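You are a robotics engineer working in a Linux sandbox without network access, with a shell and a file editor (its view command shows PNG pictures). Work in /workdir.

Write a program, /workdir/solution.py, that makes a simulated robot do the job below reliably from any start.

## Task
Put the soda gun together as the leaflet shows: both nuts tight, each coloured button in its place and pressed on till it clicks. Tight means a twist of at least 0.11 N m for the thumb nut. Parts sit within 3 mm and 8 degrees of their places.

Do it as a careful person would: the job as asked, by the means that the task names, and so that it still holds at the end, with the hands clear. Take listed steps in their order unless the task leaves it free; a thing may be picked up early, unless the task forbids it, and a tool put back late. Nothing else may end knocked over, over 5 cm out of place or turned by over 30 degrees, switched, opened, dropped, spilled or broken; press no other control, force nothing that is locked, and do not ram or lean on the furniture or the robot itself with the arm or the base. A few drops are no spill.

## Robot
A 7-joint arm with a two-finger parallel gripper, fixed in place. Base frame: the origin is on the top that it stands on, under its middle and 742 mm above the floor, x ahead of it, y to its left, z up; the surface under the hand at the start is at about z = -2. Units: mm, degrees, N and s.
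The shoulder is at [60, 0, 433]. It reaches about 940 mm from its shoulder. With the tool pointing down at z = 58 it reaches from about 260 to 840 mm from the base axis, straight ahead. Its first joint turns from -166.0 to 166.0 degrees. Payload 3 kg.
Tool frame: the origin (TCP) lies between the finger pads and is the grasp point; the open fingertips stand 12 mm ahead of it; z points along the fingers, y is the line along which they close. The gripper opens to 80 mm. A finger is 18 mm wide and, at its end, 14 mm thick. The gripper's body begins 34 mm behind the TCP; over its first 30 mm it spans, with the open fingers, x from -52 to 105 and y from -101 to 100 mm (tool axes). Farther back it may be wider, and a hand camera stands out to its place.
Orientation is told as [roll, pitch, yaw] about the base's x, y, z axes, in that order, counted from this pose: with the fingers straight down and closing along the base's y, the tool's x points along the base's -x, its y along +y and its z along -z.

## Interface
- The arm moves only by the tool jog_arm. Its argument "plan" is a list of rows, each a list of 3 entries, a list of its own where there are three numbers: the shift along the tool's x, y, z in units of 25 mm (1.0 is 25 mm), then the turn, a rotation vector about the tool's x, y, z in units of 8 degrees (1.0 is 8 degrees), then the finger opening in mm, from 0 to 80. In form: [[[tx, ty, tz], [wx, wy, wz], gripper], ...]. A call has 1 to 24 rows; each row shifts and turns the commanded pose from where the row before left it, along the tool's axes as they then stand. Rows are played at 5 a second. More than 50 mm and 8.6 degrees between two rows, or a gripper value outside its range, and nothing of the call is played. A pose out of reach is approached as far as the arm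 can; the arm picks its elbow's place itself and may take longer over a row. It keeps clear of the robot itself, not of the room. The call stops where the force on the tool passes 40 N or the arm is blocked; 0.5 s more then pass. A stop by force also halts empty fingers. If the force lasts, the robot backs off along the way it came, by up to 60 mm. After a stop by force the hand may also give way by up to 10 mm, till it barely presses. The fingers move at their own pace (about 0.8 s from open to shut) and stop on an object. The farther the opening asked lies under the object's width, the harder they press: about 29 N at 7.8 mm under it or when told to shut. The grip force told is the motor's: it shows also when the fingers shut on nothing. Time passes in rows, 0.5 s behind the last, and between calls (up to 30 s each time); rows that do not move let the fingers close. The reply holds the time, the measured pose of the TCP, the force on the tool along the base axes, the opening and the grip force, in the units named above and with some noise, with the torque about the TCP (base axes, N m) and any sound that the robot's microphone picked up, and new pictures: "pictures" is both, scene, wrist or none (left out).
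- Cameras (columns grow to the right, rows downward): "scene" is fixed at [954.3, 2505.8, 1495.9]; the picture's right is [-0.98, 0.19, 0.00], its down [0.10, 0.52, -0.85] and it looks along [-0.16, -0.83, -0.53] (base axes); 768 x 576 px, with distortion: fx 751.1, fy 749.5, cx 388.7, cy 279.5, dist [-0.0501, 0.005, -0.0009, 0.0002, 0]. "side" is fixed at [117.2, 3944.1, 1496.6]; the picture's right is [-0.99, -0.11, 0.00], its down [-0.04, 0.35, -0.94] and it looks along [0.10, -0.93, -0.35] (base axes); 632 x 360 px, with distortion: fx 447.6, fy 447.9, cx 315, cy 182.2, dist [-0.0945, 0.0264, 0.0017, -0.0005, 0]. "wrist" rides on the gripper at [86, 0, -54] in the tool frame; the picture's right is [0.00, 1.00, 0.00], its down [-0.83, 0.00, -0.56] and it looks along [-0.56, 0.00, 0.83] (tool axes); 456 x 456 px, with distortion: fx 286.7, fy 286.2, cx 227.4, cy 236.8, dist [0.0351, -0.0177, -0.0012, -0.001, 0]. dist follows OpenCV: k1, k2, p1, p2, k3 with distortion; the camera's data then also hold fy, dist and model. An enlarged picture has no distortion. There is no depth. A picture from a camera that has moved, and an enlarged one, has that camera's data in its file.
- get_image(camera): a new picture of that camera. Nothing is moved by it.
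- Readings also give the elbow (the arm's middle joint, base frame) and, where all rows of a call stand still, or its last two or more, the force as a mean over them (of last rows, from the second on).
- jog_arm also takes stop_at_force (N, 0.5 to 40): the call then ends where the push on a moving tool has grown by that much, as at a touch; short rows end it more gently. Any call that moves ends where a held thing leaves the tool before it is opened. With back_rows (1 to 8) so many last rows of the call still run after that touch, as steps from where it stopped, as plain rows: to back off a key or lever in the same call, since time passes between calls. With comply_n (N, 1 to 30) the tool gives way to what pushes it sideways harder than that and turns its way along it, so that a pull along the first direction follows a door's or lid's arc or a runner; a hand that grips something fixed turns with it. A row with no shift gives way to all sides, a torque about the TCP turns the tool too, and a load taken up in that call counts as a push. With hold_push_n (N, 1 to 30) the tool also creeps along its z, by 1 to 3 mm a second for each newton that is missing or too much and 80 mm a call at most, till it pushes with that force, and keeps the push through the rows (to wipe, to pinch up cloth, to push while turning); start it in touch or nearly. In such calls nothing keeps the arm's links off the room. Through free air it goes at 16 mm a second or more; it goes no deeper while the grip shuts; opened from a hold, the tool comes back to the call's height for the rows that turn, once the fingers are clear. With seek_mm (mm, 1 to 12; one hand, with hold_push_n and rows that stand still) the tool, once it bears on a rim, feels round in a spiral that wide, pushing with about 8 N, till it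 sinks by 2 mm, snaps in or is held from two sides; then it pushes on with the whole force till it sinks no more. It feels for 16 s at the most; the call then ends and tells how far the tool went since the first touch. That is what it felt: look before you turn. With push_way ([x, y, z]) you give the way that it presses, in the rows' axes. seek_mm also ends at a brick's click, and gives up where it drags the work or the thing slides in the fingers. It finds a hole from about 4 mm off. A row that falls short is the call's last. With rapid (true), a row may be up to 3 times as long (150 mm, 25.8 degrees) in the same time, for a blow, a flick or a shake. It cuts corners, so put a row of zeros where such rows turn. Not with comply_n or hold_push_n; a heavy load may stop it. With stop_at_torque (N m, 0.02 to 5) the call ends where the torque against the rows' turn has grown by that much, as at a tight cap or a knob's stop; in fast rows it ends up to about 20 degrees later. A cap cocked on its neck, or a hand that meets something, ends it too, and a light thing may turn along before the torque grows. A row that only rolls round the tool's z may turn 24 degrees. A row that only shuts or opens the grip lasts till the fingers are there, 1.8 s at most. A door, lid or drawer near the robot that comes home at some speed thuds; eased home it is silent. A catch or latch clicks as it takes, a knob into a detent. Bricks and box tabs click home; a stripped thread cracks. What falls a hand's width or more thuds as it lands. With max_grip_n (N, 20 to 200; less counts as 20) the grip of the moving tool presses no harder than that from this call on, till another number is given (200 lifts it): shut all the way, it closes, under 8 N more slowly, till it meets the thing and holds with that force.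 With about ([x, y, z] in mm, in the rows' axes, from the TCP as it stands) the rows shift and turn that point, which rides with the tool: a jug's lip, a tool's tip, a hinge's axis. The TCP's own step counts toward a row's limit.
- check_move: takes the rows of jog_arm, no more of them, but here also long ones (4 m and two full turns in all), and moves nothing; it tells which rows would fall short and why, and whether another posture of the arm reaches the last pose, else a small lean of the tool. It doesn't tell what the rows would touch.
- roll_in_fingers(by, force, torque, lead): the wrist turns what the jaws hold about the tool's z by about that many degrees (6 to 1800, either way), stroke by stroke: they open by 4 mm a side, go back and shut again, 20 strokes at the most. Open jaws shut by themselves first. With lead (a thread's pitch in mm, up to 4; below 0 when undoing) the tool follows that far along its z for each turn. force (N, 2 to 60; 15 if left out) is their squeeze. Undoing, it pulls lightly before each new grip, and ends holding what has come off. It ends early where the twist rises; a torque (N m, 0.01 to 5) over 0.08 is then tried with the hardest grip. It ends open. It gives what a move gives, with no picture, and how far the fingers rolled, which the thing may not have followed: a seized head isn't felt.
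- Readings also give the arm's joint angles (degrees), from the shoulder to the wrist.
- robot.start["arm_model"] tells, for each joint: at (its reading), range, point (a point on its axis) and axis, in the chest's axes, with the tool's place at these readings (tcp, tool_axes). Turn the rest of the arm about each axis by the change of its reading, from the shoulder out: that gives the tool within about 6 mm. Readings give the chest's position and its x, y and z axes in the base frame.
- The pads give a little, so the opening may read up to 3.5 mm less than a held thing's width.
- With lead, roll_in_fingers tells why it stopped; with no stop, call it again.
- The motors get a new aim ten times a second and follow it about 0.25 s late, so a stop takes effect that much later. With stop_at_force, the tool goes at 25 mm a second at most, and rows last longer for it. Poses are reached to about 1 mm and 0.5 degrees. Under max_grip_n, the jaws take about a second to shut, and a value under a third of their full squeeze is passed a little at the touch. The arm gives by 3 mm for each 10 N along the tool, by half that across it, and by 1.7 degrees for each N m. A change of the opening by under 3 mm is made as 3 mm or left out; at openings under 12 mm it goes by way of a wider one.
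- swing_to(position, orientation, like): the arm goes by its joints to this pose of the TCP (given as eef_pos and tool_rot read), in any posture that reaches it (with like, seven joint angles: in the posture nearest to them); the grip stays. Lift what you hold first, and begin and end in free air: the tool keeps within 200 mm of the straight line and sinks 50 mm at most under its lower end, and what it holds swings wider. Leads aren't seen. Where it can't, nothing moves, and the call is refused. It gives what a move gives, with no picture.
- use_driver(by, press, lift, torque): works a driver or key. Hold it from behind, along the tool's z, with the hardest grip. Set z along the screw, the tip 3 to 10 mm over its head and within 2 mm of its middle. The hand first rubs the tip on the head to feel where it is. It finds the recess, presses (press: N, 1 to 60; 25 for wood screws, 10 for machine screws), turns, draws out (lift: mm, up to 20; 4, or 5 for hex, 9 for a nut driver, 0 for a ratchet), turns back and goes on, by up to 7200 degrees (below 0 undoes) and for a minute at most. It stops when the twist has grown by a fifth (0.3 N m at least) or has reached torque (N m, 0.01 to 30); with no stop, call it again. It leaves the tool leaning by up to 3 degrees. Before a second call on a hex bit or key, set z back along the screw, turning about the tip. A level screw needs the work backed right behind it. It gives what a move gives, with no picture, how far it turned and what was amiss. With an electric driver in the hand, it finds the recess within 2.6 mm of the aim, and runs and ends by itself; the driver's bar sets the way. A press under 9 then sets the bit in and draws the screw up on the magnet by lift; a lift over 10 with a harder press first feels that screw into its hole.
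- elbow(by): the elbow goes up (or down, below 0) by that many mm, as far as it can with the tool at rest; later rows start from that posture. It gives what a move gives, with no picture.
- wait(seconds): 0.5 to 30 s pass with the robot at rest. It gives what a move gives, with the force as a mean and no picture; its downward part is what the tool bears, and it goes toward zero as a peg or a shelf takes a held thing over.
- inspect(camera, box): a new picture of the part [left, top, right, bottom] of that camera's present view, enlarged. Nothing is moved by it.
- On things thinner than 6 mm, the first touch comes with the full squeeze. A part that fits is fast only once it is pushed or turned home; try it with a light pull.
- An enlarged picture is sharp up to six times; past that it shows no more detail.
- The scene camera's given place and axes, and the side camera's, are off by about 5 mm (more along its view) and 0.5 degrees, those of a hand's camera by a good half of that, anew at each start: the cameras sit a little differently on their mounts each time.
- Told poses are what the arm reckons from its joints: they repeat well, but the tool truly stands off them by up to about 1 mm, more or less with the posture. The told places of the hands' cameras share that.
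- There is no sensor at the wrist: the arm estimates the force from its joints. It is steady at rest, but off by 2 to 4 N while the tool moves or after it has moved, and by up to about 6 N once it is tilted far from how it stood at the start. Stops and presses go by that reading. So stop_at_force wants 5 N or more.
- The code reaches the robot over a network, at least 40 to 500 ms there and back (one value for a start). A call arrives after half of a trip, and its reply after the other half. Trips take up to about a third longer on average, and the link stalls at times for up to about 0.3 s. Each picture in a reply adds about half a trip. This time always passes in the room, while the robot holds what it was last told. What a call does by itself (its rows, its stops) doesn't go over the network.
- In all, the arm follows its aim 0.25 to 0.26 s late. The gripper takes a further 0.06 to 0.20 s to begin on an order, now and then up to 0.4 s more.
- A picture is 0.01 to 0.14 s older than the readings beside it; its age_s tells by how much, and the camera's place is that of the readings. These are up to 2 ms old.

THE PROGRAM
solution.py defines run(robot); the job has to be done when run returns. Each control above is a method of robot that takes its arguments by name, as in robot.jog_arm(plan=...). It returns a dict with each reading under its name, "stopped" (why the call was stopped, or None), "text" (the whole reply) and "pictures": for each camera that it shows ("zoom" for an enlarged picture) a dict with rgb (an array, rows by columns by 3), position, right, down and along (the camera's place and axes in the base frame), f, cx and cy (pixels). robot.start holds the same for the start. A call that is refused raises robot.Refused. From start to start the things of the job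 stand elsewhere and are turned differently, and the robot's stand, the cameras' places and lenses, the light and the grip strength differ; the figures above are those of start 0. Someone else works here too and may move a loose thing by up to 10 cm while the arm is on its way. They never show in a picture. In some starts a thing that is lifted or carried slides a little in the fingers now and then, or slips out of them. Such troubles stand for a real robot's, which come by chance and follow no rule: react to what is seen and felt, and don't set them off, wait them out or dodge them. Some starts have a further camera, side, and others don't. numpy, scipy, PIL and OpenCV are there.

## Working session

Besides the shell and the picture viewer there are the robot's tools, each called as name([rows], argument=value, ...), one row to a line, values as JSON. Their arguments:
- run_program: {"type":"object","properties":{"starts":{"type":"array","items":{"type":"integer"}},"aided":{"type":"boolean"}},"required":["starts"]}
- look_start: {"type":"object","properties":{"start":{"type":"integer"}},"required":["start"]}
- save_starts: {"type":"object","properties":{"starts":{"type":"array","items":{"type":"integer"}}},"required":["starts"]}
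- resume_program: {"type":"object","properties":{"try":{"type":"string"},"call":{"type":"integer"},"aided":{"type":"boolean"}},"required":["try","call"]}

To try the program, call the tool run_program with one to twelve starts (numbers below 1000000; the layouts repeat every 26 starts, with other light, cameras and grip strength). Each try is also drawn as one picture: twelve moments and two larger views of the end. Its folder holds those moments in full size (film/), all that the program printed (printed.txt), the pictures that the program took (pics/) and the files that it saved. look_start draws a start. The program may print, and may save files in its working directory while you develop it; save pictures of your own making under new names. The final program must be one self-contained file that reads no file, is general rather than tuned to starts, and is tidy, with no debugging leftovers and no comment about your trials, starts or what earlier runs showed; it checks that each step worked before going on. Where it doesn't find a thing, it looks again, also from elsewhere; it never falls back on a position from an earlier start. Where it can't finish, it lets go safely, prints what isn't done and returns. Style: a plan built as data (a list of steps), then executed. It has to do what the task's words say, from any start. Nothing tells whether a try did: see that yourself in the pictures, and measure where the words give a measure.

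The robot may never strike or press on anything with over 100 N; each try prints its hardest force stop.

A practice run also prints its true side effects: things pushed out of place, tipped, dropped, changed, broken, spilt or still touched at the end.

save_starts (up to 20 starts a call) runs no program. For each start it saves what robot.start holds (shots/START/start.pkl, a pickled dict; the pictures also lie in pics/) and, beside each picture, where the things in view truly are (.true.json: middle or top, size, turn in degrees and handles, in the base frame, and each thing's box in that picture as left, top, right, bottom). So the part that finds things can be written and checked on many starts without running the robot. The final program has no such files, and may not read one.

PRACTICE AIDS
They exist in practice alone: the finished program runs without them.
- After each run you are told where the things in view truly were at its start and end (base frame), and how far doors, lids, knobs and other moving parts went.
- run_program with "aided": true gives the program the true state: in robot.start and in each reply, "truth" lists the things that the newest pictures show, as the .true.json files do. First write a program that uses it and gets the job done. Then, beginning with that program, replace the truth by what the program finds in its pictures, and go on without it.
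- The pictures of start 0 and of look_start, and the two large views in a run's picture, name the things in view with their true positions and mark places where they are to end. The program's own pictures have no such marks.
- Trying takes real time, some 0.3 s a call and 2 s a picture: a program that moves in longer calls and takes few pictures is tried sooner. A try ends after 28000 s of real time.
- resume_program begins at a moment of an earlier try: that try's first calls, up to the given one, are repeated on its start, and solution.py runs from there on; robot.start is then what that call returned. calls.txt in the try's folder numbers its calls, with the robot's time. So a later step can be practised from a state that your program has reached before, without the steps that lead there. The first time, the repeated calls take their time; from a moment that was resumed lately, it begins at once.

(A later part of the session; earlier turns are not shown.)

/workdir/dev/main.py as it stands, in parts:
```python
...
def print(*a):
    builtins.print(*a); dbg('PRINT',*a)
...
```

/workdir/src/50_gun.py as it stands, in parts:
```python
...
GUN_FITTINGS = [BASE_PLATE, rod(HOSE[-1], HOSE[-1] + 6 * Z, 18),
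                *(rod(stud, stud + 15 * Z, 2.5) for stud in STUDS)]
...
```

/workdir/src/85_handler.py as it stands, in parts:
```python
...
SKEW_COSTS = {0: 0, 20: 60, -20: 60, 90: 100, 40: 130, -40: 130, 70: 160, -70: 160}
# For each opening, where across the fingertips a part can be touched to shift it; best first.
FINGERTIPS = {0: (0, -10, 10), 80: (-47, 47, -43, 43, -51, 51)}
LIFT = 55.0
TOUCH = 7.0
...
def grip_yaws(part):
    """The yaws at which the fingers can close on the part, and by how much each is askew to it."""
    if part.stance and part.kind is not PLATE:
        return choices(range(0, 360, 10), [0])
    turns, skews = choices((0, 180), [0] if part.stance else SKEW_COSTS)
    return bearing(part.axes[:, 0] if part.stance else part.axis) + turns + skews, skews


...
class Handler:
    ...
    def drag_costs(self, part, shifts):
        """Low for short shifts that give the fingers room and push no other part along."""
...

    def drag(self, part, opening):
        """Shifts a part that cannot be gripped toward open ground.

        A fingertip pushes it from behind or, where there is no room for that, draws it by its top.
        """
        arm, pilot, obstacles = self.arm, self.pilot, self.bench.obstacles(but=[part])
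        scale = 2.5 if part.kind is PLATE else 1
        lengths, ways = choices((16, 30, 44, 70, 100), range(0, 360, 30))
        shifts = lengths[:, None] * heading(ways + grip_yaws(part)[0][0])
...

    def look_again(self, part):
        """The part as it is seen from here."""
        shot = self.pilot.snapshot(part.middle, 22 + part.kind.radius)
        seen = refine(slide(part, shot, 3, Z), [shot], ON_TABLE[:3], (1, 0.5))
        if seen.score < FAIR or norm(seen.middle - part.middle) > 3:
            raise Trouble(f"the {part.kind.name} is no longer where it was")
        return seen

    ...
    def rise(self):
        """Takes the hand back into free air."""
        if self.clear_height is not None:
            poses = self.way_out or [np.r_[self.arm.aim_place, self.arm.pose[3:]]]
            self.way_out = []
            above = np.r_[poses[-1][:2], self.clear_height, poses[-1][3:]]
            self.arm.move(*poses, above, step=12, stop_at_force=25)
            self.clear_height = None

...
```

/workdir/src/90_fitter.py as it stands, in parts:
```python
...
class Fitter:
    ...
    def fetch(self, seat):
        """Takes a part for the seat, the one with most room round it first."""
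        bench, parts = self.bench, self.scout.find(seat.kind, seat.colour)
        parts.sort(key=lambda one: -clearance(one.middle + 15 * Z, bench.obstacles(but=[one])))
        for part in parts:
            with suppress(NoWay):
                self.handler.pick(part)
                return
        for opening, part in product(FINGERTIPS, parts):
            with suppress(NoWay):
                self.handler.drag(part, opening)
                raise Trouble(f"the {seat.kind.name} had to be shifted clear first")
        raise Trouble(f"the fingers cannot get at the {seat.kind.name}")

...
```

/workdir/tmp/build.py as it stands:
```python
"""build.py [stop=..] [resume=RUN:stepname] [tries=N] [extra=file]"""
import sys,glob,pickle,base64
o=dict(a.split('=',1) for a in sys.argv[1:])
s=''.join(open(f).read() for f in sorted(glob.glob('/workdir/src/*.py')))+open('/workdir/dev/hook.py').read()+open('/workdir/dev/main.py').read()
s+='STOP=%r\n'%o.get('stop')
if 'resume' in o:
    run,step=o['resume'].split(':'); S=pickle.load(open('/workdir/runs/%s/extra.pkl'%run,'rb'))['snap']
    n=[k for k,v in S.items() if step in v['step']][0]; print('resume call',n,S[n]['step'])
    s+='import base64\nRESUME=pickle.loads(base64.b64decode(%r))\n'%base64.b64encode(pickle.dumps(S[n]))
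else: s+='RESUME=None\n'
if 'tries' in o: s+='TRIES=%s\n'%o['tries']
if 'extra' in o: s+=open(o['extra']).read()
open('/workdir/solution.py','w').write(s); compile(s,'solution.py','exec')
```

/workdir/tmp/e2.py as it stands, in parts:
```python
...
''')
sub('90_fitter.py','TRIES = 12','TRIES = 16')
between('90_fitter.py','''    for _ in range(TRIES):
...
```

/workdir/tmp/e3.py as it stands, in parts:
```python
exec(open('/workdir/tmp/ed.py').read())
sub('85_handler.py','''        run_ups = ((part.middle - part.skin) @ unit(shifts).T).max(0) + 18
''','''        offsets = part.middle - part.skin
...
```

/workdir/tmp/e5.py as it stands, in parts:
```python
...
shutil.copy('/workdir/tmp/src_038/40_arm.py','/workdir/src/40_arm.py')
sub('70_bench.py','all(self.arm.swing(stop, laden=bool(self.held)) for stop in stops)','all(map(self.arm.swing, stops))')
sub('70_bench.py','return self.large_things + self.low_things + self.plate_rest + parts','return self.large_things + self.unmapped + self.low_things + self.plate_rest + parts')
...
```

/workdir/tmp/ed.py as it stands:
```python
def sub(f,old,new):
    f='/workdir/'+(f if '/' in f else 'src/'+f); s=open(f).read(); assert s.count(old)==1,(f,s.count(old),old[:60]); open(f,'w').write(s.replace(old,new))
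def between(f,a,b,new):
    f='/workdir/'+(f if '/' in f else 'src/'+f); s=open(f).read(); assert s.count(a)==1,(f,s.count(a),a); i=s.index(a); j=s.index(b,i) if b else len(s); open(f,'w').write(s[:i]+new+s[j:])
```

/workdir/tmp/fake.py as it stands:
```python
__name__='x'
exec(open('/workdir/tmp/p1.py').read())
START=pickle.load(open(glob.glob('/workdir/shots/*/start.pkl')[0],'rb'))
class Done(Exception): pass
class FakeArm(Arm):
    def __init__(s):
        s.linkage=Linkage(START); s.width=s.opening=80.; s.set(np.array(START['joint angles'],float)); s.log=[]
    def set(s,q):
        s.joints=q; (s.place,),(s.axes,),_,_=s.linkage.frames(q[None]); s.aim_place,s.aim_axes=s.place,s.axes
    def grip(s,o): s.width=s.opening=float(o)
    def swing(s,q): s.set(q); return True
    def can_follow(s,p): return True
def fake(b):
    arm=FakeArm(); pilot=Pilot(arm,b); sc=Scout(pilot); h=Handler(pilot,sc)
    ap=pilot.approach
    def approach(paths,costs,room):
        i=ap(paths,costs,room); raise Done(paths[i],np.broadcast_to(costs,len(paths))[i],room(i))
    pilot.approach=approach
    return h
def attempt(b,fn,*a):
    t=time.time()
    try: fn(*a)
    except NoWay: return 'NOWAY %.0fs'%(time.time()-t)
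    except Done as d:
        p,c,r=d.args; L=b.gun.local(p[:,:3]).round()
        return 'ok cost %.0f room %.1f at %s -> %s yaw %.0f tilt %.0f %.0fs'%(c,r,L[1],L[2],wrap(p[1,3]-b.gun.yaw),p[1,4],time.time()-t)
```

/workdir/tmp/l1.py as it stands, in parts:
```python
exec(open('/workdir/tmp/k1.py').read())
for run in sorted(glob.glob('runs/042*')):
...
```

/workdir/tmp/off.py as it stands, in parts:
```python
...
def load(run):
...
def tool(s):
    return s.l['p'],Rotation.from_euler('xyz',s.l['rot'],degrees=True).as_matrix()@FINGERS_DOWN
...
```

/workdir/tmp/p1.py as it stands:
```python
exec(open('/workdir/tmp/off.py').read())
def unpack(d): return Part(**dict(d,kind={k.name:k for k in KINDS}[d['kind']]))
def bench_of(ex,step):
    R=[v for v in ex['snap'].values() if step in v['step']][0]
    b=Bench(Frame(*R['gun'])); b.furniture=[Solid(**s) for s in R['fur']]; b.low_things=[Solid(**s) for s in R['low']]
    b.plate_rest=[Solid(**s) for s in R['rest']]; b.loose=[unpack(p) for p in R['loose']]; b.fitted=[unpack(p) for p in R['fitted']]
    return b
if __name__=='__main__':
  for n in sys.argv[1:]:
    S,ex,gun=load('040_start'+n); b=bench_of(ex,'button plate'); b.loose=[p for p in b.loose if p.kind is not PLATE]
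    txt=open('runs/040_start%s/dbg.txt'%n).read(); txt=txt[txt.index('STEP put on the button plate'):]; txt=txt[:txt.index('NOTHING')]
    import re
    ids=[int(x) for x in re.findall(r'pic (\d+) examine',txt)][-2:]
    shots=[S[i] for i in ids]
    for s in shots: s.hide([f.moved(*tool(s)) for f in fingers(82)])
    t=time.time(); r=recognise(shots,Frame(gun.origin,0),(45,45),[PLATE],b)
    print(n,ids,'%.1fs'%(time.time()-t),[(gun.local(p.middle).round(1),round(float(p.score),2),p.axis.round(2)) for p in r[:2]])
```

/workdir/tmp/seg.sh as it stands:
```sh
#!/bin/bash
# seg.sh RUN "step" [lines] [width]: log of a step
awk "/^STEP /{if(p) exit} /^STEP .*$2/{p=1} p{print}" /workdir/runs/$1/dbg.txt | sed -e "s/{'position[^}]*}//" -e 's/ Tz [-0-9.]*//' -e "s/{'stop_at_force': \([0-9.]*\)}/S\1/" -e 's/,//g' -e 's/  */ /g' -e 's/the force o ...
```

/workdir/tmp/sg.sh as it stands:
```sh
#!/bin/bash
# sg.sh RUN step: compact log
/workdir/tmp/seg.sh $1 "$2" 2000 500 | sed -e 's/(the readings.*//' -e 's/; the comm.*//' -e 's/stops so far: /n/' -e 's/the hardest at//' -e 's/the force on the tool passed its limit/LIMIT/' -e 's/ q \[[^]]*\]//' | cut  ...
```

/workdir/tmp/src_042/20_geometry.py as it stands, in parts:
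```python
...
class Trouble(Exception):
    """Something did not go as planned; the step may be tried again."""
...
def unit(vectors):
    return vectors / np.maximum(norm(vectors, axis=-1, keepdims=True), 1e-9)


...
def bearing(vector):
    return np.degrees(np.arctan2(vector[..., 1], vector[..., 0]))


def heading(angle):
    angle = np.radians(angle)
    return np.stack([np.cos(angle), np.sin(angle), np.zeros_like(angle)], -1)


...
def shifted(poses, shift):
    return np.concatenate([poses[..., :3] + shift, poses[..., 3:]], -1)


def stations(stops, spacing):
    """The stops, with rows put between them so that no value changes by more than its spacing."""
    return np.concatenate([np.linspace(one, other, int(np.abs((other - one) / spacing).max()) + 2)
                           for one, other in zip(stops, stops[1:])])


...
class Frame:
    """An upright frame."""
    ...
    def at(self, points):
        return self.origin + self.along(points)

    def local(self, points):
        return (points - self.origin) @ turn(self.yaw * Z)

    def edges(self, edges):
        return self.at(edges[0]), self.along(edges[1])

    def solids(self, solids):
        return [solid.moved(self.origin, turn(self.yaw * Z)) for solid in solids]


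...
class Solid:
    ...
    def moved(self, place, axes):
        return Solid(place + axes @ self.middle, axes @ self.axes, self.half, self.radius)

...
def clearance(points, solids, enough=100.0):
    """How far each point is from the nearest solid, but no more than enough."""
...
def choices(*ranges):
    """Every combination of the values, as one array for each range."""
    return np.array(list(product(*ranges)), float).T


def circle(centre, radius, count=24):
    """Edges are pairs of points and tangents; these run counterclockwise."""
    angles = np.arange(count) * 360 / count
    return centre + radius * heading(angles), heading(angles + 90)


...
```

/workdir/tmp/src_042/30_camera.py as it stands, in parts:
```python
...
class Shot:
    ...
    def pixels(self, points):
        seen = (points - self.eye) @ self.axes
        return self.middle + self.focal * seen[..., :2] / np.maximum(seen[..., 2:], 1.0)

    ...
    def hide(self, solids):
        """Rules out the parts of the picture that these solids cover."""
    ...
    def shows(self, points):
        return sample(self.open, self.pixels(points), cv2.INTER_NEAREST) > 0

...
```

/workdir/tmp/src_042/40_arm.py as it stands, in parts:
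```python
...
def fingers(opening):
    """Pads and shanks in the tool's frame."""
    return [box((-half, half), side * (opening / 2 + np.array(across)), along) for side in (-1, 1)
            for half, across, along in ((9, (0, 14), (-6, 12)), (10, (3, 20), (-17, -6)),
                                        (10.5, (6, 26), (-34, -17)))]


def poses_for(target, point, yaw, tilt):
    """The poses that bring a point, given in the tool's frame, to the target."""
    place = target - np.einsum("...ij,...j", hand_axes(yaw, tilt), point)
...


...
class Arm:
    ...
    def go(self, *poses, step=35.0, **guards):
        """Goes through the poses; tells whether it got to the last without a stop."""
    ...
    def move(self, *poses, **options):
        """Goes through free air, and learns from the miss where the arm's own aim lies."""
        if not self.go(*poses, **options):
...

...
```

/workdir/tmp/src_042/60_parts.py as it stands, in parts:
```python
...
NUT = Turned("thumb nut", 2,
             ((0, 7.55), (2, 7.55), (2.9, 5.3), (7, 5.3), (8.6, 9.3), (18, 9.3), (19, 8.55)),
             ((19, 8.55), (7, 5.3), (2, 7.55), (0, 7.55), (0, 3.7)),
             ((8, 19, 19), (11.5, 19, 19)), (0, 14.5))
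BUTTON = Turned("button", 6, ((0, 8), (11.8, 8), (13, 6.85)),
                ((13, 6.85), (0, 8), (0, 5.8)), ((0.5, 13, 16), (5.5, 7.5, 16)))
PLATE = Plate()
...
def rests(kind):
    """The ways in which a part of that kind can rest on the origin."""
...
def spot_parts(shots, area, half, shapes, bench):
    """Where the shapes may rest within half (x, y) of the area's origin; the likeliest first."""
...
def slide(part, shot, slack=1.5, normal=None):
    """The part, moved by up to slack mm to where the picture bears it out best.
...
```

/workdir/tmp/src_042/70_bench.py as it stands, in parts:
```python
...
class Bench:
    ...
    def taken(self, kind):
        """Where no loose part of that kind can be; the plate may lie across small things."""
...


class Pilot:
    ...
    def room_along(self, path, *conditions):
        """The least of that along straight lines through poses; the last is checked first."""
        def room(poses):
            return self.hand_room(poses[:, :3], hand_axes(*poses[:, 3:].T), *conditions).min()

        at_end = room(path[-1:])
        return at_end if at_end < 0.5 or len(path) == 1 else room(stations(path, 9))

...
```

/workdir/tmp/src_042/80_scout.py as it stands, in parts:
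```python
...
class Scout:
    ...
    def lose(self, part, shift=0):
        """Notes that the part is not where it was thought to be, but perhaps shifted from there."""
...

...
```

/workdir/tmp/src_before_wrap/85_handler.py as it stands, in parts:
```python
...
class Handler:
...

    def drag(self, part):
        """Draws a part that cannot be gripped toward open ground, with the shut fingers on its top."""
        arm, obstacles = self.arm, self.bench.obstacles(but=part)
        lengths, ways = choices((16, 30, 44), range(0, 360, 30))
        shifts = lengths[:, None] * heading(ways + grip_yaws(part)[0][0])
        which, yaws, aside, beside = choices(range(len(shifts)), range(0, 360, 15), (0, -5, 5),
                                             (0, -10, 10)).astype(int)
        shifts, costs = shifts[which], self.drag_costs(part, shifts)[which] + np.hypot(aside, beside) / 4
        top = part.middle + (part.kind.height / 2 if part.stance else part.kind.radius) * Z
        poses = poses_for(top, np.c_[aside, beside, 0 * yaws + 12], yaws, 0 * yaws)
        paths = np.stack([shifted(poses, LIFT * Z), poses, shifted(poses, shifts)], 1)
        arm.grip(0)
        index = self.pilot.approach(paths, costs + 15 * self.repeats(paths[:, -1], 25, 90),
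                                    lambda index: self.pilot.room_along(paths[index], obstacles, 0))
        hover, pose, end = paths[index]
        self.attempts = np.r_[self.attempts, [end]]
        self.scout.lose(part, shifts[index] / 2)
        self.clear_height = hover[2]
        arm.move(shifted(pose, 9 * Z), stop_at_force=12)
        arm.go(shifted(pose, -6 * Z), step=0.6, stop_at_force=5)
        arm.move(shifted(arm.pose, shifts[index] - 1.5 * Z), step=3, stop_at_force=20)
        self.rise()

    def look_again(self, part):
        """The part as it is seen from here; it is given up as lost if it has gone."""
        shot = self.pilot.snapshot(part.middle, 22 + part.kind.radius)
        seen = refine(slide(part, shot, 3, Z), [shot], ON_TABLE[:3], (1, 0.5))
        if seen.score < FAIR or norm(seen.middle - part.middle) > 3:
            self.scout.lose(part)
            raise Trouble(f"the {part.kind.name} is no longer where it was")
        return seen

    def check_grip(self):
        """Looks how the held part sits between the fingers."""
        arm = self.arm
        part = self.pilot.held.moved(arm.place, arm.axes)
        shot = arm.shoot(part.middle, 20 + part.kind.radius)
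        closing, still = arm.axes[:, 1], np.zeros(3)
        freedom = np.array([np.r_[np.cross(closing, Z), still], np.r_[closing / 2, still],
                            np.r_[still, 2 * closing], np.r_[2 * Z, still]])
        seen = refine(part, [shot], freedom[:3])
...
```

View /workdir/tmp/a.png

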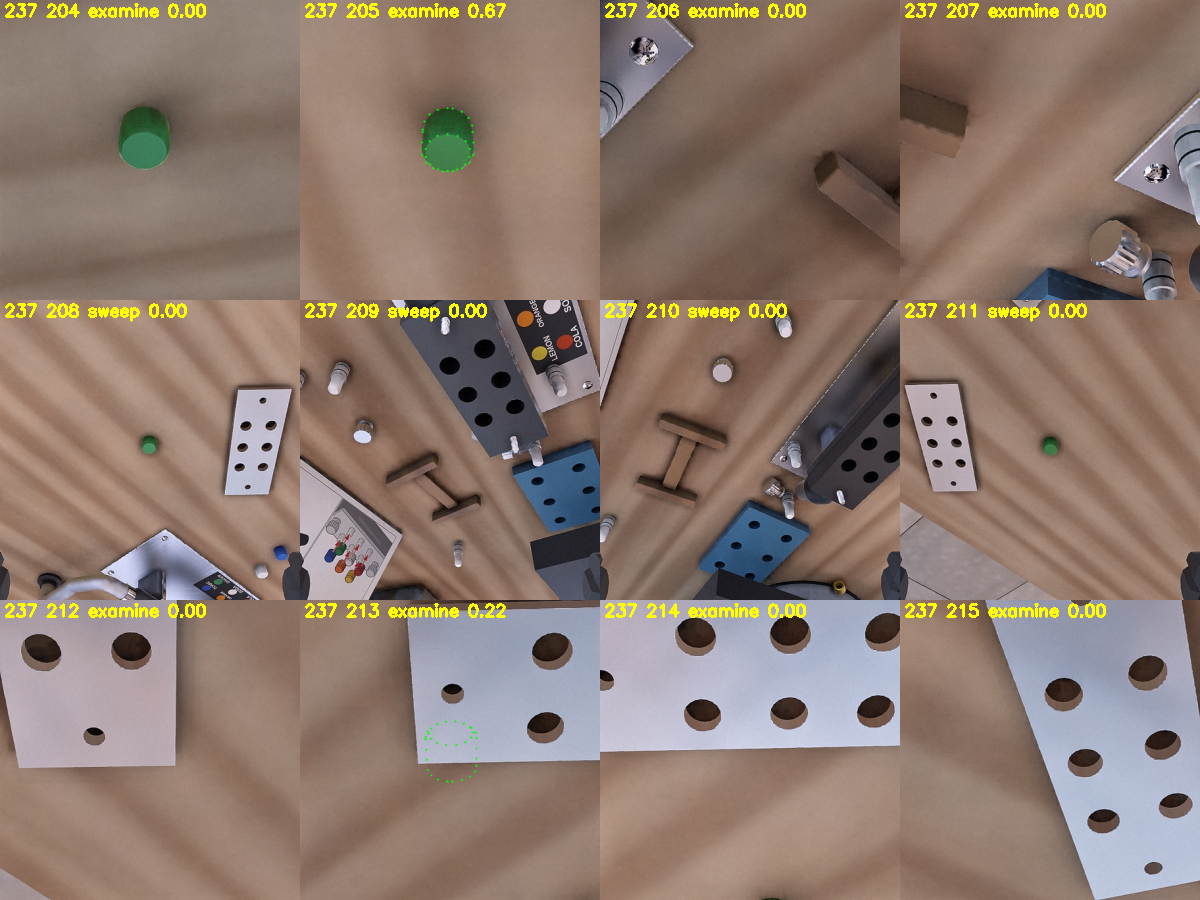

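```bash
cd /workdir && cat > tmp/l2.py <<'E'
exec(open('/workdir/tmp/k1.py').read())
S,ex,gun=load('042_start237'); b=bench_of(ex,'back 5')
shots=[S[209],S[210]]
for s in shots: s.hide([f.moved(*tool(s)) for f in fingers(82)]); s.hide(b.screens)
print([(p.kind.name,gun.local(p.middle).round()) for p in b.loose if norm(gun.local(p.middle)[:2]-[126,-23])<70])
print([(gun.local(s.middle).round(),s.half) for s in b.low_things])
area=Frame(b.table.at([91,-79,0]),gun.yaw)
G=spot_parts(shots,area,(130,130),rests(NUT),b)
print([(gun.local(p.middle).round(),round(float(p.score),2)) for p in G[:12]])
P=gun.at([[126,-23,-61]]); print([s.shows(P) for s in shots],clearance(P,b.taken(NUT)))
ims=[]
for s in shots:
    im=bgr(s); im[s.open==0]//=2; u=s.pixels(P)[0].astype(int); ims.append(cv2.resize(im[u[1]-50:u[1]+50,u[0]-50:u[0]+50],None,fx=5,fy=5,interpolation=cv2.INTER_CUBIC))
    best=max((slide(r.moved(b.table.at([126,-23,0]),np.eye(3)),s,2) for r in rests(NUT)),key=lambda p:p.score); print(best.score,best.axis)
    for q in s.pixels(best.edges(s.eye)[0]): cv2.circle(ims[-1],tuple(((q-u+50.5)*5).astype(int).tolist()),1,(0,255,0))
cv2.imwrite('tmp/a.png',np.hstack(ims))
E
python3 tmp/l2.py
```

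```text
[('valve', array([133.,  -7., -51.])), ('valve', array([ 68., -36., -49.]))]
[(array([-35.,  18., -68.]), array([135. ,  63. ,   1.5])), (array([-205., -128.,  -68.]), array([16. , 16. ,  2.5])), (array([56.,  0.,  8.]), array([2.5, 2.5, 7.5])), (array([-56.,  -0.,   8.]), array([2.5, 2.5, 7.5])), (array([218.,  12., -63.]), array([47., 64.,  7.]))]
[(array([  1.,  24., -58.]), 0.28), (array([-15.,  23., -58.]), 0.26), (array([ 76., -33., -61.]), 0.26), (array([ -8.,  23., -58.]), 0.26), (array([ -7.,  41., -58.]), 0.26), (array([103.,  13., -58.]), 0.25), (array([112.,  12., -61.]), 0.24), (array([-20.,  23., -58.]), 0.24), (array([ 34.,  25., -58.]), 0.24), (array([ 18.,  23., -58.]), 0.23), (array([ 77.,  -7., -61.]), 0.23), (array([ 27.,  23., -58.]), 0.23)]
[array([False]), array([ True])] [10.75]
0.015028164832357324 [0.5  0.87 0.  ]
0.3658078103778991 [0.17 0.98 0.  ]
```

View /workdir/tmp/a.png

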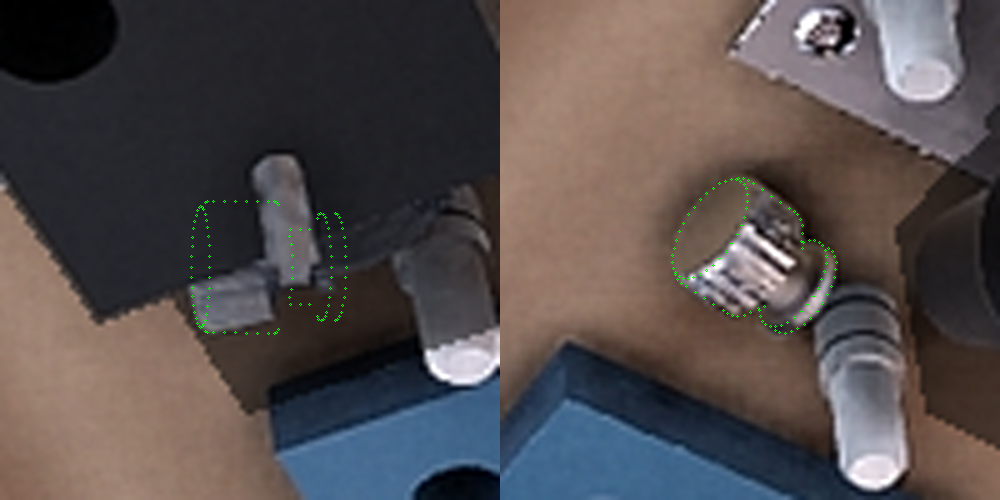

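```bash
cd /workdir && for n in 141 189; do tmp/sg.sh 042_start$n "get 0" 150 | grep -vE "swing_to|> examine|check every|refine|recover|> pick|jog2 g(0|80) \[|S12|jog[56] g" | head -34; done; grep -l "plate had to be" runs/0{29,33,35,36,38}*/printed.txt | xargs grep -c "plate had to be"
```

```text
STEP get 0 call 233 real 1605
> drag button plate+1 [ 130.9 -180.4 -51.9] s0.81 
 #240 393.4 jog15 g0 S5 [619.7 70.2 29.3] [0.1 0.1 -43.3] F [0.2 -0.2 0.5] w 0.0 19.6
 #241 395.7 jog8 g0 S20 [635.0 87.0 29.2] [0.1 0.1 -43.3] F [0.5 -1.2 0.3] w 0.0 19.7
PRINT get 0: the button plate had to be shifted clear first
 #247 pic 67 examine
 #250 pic 68 examine
< examine button plate+1 [ 149.4 -180.1 -52.2] s0.78 [172. 202. 225.]
> drag button plate+1 [ 149.4 -180.1 -52.2] s0.78 
 #257 429.8 jog16 g0 S5 [751.0 208.6 27.8] [0.0 -0.1 -43.4] F [1.0 0.2 -0.4] w 0.0 20.5
 #258 432.1 jog8 g0 S20 [735.8 191.6 27.5] [0.0 -0.1 -43.4] F [0.3 1.6 -0.5] w 0.0 20.6
PRINT get 0: the button plate had to be shifted clear first
 #264 pic 69 examine
 #267 pic 70 examine
< examine button plate+1 [ 131.2 -180.5 -52. ] s0.74 [183. 214. 237.]
> drag button plate+1 [ 131.2 -180.5 -52. ] s0.74 
 #273 466.2 jog24 g0 S5 [678.8 133.2 32.1] [-0.2 0.0 -28.2] F [-1.5 0.0 0.1] w 0.0 21.3 stopped in row 20: FORCE
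PRINT get 0: the button plate had to be shifted clear first
 #280 pic 71 examine
 #283 pic 72 examine
< examine button plate+1 [ 138.1 -177. -52.2] s0.81 [183. 208. 227.]
> look_again button plate+1 [ 138.1 -177. -52.2] s0.81
 #288 pic 73 look_again
< look_again button plate+1 [ 138.2 -177.3 -52.2] s0.84
 #289 492.9 jog2 g70 [705.2 164.8 85.2] [0.2 27.9 46.5] F [0.0 0.5 0.4] w 69.9 0.0
< pick held [24.7 0. 28.1] lean 28
GOT held [24.7 0. 28.1] lean 28 [ 0.47 -0. -0.88] 51.5
STEP get 0 call 221 real 1275
> drag button plate+1 [ 159.2 -130. -53.8] s0.79 
 #226 340.3 jog16 g0 S5 [623.2 219.5 18.8] [0.0 -0.1 124.5] F [-0.8 1.2 1.3] w 0.0 24.8
 #227 343.6 jog13 g0 S20 [653.4 240.2 18.1] [0.1 -0.1 124.5] F [-0.9 0.5 -0.5] w 0.0 24.9
PRINT get 0: the button plate had to be shifted clear first
 #233 pic 68 examine
 #236 pic 69 examine
< examine button plate+1 [ 166.8 -135.6 -54. ] s0.80 [188. 192. 197.]
> look_again button plate+1 [ 166.8 -135.6 -54. ] s0.80
 #240 pic 70 look_again
< look_again button plate+1 [ 167.1 -136. -54. ] s0.79
 #241 366.0 jog2 g70 [723.9 325.2 72.0] [0.1 0.0 71.9] F [-1.1 0.5 0.1] w 69.4 0.0
< pick held [54.9 0. 10.5] lean 0
GOT held [54.9 0. 10.5] lean 0 [ 0. 0. -1.] 51.5
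runs/029_start189/printed.txt:2
runs/033_start319/printed.txt:1
runs/036_start345/printed.txt:1
```

```bash
cd /workdir && python3 - <<'E'
exec(open('/workdir/tmp/ed.py').read())
sub('85_handler.py','above, step=12, stop_at_force=25','above, stop_at_force=25')
E
cat > tmp/f2.py <<'E'
exec(open('/workdir/tmp/fake.py').read())
for run,step,kind in (('042_start141','get 0',PLATE),('042_start189','get 0',PLATE),('042_start433','get 1',BUTTON)):
    S,ex,gun=load(run); b=bench_of(ex,step); b.low_things[:4]=gun.solids(GUN_FITTINGS)
    p=[q for q in b.loose if q.kind is kind][-1]; print(run,gun.local(p.middle))
    h=fake(b); print(attempt(b,h.pick,p))
    for o in (0,80): print(o,attempt(b,h.drag,p,o),flush=True)
E
python3 tmp/f2.py
```

```text
042_start141 [ 130.9  -180.43  -51.93]
NOWAY 1s
0 ok cost 5 room 7.0 at [  45. -183.  -40.] -> [  68. -182.  -40.] yaw -88 tilt 0 2s
80 ok cost -2 room 3.5 at [ 183. -223.  -40.] -> [ 182. -186.  -40.] yaw -88 tilt 0 2s
042_start189 [ 159.23 -130.02  -53.79]
NOWAY 1s
0 ok cost -6 room 7.0 at [  76. -151.  -42.] -> [ 112. -142.  -42.] yaw -76 tilt 0 1s
80 ok cost -8 room 7.1 at [ 215. -161.  -42.] -> [ 210. -139.  -42.] yaw -76 tilt 0 1s
042_start433 [-178.15  -67.14  -63.87]
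NOWAY 21s
0 ok cost 12 room 1.5 at [-168.  -63.  -45.] -> [-140.  -97.  -45.] yaw -96 tilt 0 47s
80 ok cost 10 room 7.4 at [-221.  -87.  -45.] -> [-193. -121.  -45.] yaw 114 tilt 0 8s
```

```bash
cd /workdir && cat > tmp/e4.py <<'E'
exec(open('/workdir/tmp/ed.py').read())
sub('85_handler.py','''# For each opening, where across the fingertips a part can be touched to shift it; best first.
FINGERTIPS = {0: (0, -10, 10), 80: (-47, 47, -43, 43, -51, 51)}
''','''# With what opening, and where across the fingertips, a part is touched to shift it; best first.
FINGERTIPS = np.array([(0, 0), (0, -10), (0, 10), *product([80], (-47, 47, -43, 43, -51, 51))])
''')
between('85_handler.py','    def drag(self, part, opening):','    def look_again(','''    def drag(self, part):
        """Shifts a part that cannot be gripped toward open ground.

        A fingertip pushes it from behind or, where there is no room for that, draws it by its top.
        """
        arm, pilot, obstacles = self.arm, self.pilot, self.bench.obstacles(but=[part])
        scale = 2.5 if part.kind is PLATE else 1
        lengths, ways = choices((16, 30, 44, 70, 100), range(0, 360, 30))
        shifts = lengths[:, None] * heading(ways + grip_yaws(part)[0][0])
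        which, turns, aside, spot, on_top = choices(
            range(len(shifts)), range(0, 360, 15), (0, -5, 5), range(len(FINGERTIPS)),
            (0, 1)).astype(int)
        (openings, across), offsets = FINGERTIPS[spot].T, part.middle - part.skin
        in_line = np.abs(offsets @ np.cross(Z, unit(shifts)).T) < 16
        run_ups = (in_line * (offsets @ unit(shifts).T)).max(0) + 18
        behind = part.middle - run_ups[:, None] * unit(shifts)
        top = part.middle + (part.kind.height / 2 if part.stance else part.kind.radius) * Z
        tips = np.c_[scale * aside, across, np.full(len(spot), 12)]
        poses = poses_for(np.where(on_top[:, None], top, behind[which]), tips,
                          bearing(shifts)[which] + turns, 0 * turns)
        strokes = shifts[which] + np.outer(1 - on_top, [7, 7, 0]) * unit(shifts)[which]
        paths = np.stack([shifted(poses, LIFT * Z), poses, shifted(poses, strokes)], 1)
        repeats = self.repeats(paths[:, -1], 25, 90)
        costs = (self.drag_costs(part, shifts)[which] + np.abs(aside) / 4 + spot + 15 * repeats
                 + np.where(on_top, 14, 20 * np.abs(heading(2 * turns)[:, 1])))

        def room(index):
            path, opening = paths[index], openings[index]
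            if on_top[index]:
                path = np.r_[shifted(path[2:], LIFT * Z), path[::-1], path[1:2]]
            elif pilot.room_along(path[1:2], part.solids, opening) < 2:
                return 0
            return pilot.room_along(path, obstacles, opening)

        index = pilot.approach(paths, np.where(repeats > 2, np.inf, costs), room)
        hover, pose, end = paths[index]
        self.attempts = np.r_[self.attempts, [end]]
        self.scout.lose(part, shifts[which[index]] / (1 + on_top[index]))
        self.clear_height, sink = hover[2], 1.5 * scale * on_top[index] * Z
        arm.grip(openings[index])
        arm.move(shifted(pose, 9 * Z), stop_at_force=12)
        arm.go(shifted(pose, -4 * sink), step=0.6, stop_at_force=5)
        if arm.place[2] > pose[2] + 7:
            raise Trouble(f"something is in the way of the {part.kind.name}")
        self.way_out = [] if on_top[index] else [arm.pose]
        arm.move(shifted(arm.pose, strokes[index] - sink), step=3, stop_at_force=20)
        self.rise()

''')
sub('90_fitter.py','''        for opening, part in product(FINGERTIPS, parts):
            with suppress(NoWay):
                self.handler.drag(part, opening)''','''        for part in parts:
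            with suppress(NoWay):
                self.handler.drag(part)''')
E
python3 tmp/e4.py; sed -i 's/    for o in (0,80): print(o,attempt(b,h.drag,p,o),flush=True)/    print(attempt(b,h.drag,p),flush=True)/' tmp/f2.py; python3 tmp/f2.py; awk 'length>100' src/*.py
```

```text
042_start141 [ 130.9  -180.43  -51.93]
NOWAY 2s
ok cost 1 room 3.5 at [ 183. -223.  -40.] -> [ 182. -186.  -40.] yaw -88 tilt 0 4s
042_start189 [ 159.23 -130.02  -53.79]
NOWAY 2s
ok cost -6 room 7.0 at [  76. -151.  -42.] -> [ 112. -142.  -42.] yaw -76 tilt 0 1s
042_start433 [-178.15  -67.14  -63.87]
NOWAY 27s
ok cost 12 room 7.4 at [-221.  -87.  -45.] -> [-193. -121.  -45.] yaw 114 tilt 0 16s
```

```bash
cd /workdir && python3 - <<'E'
exec(open('/workdir/tmp/ed.py').read())
sub('85_handler.py','path = np.r_[shifted(path[2:], LIFT * Z), path[::-1], path[1:2]]','path = np.r_[path, shifted(path[2:], LIFT * Z)]')
sub('70_bench.py','"""The least of that along straight lines through poses; the last is checked first."""','"""The least of that along straight lines through the poses."""')
sub('70_bench.py','''        at_end = room(path[-1:])
        return at_end if at_end < 0.5 or len(path) == 1 else room(stations(path, 9))''','''        at_stops = room(path)
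        return at_stops if at_stops < 0.5 or len(path) == 1 else room(stations(path, 9))''')
E
python3 tmp/f2.py
```

```text
042_start141 [ 130.9  -180.43  -51.93]
NOWAY 3s
ok cost 1 room 3.5 at [ 183. -223.  -40.] -> [ 182. -186.  -40.] yaw -88 tilt 0 3s
042_start189 [ 159.23 -130.02  -53.79]
NOWAY 2s
ok cost -6 room 7.0 at [  76. -151.  -42.] -> [ 112. -142.  -42.] yaw -76 tilt 0 1s
042_start433 [-178.15  -67.14  -63.87]
NOWAY 39s
ok cost 12 room 7.4 at [-221.  -87.  -45.] -> [-193. -121.  -45.] yaw 114 tilt 0 11s
```

```bash
cd /workdir && python3 tmp/build.py
```

```text
(no output)
```

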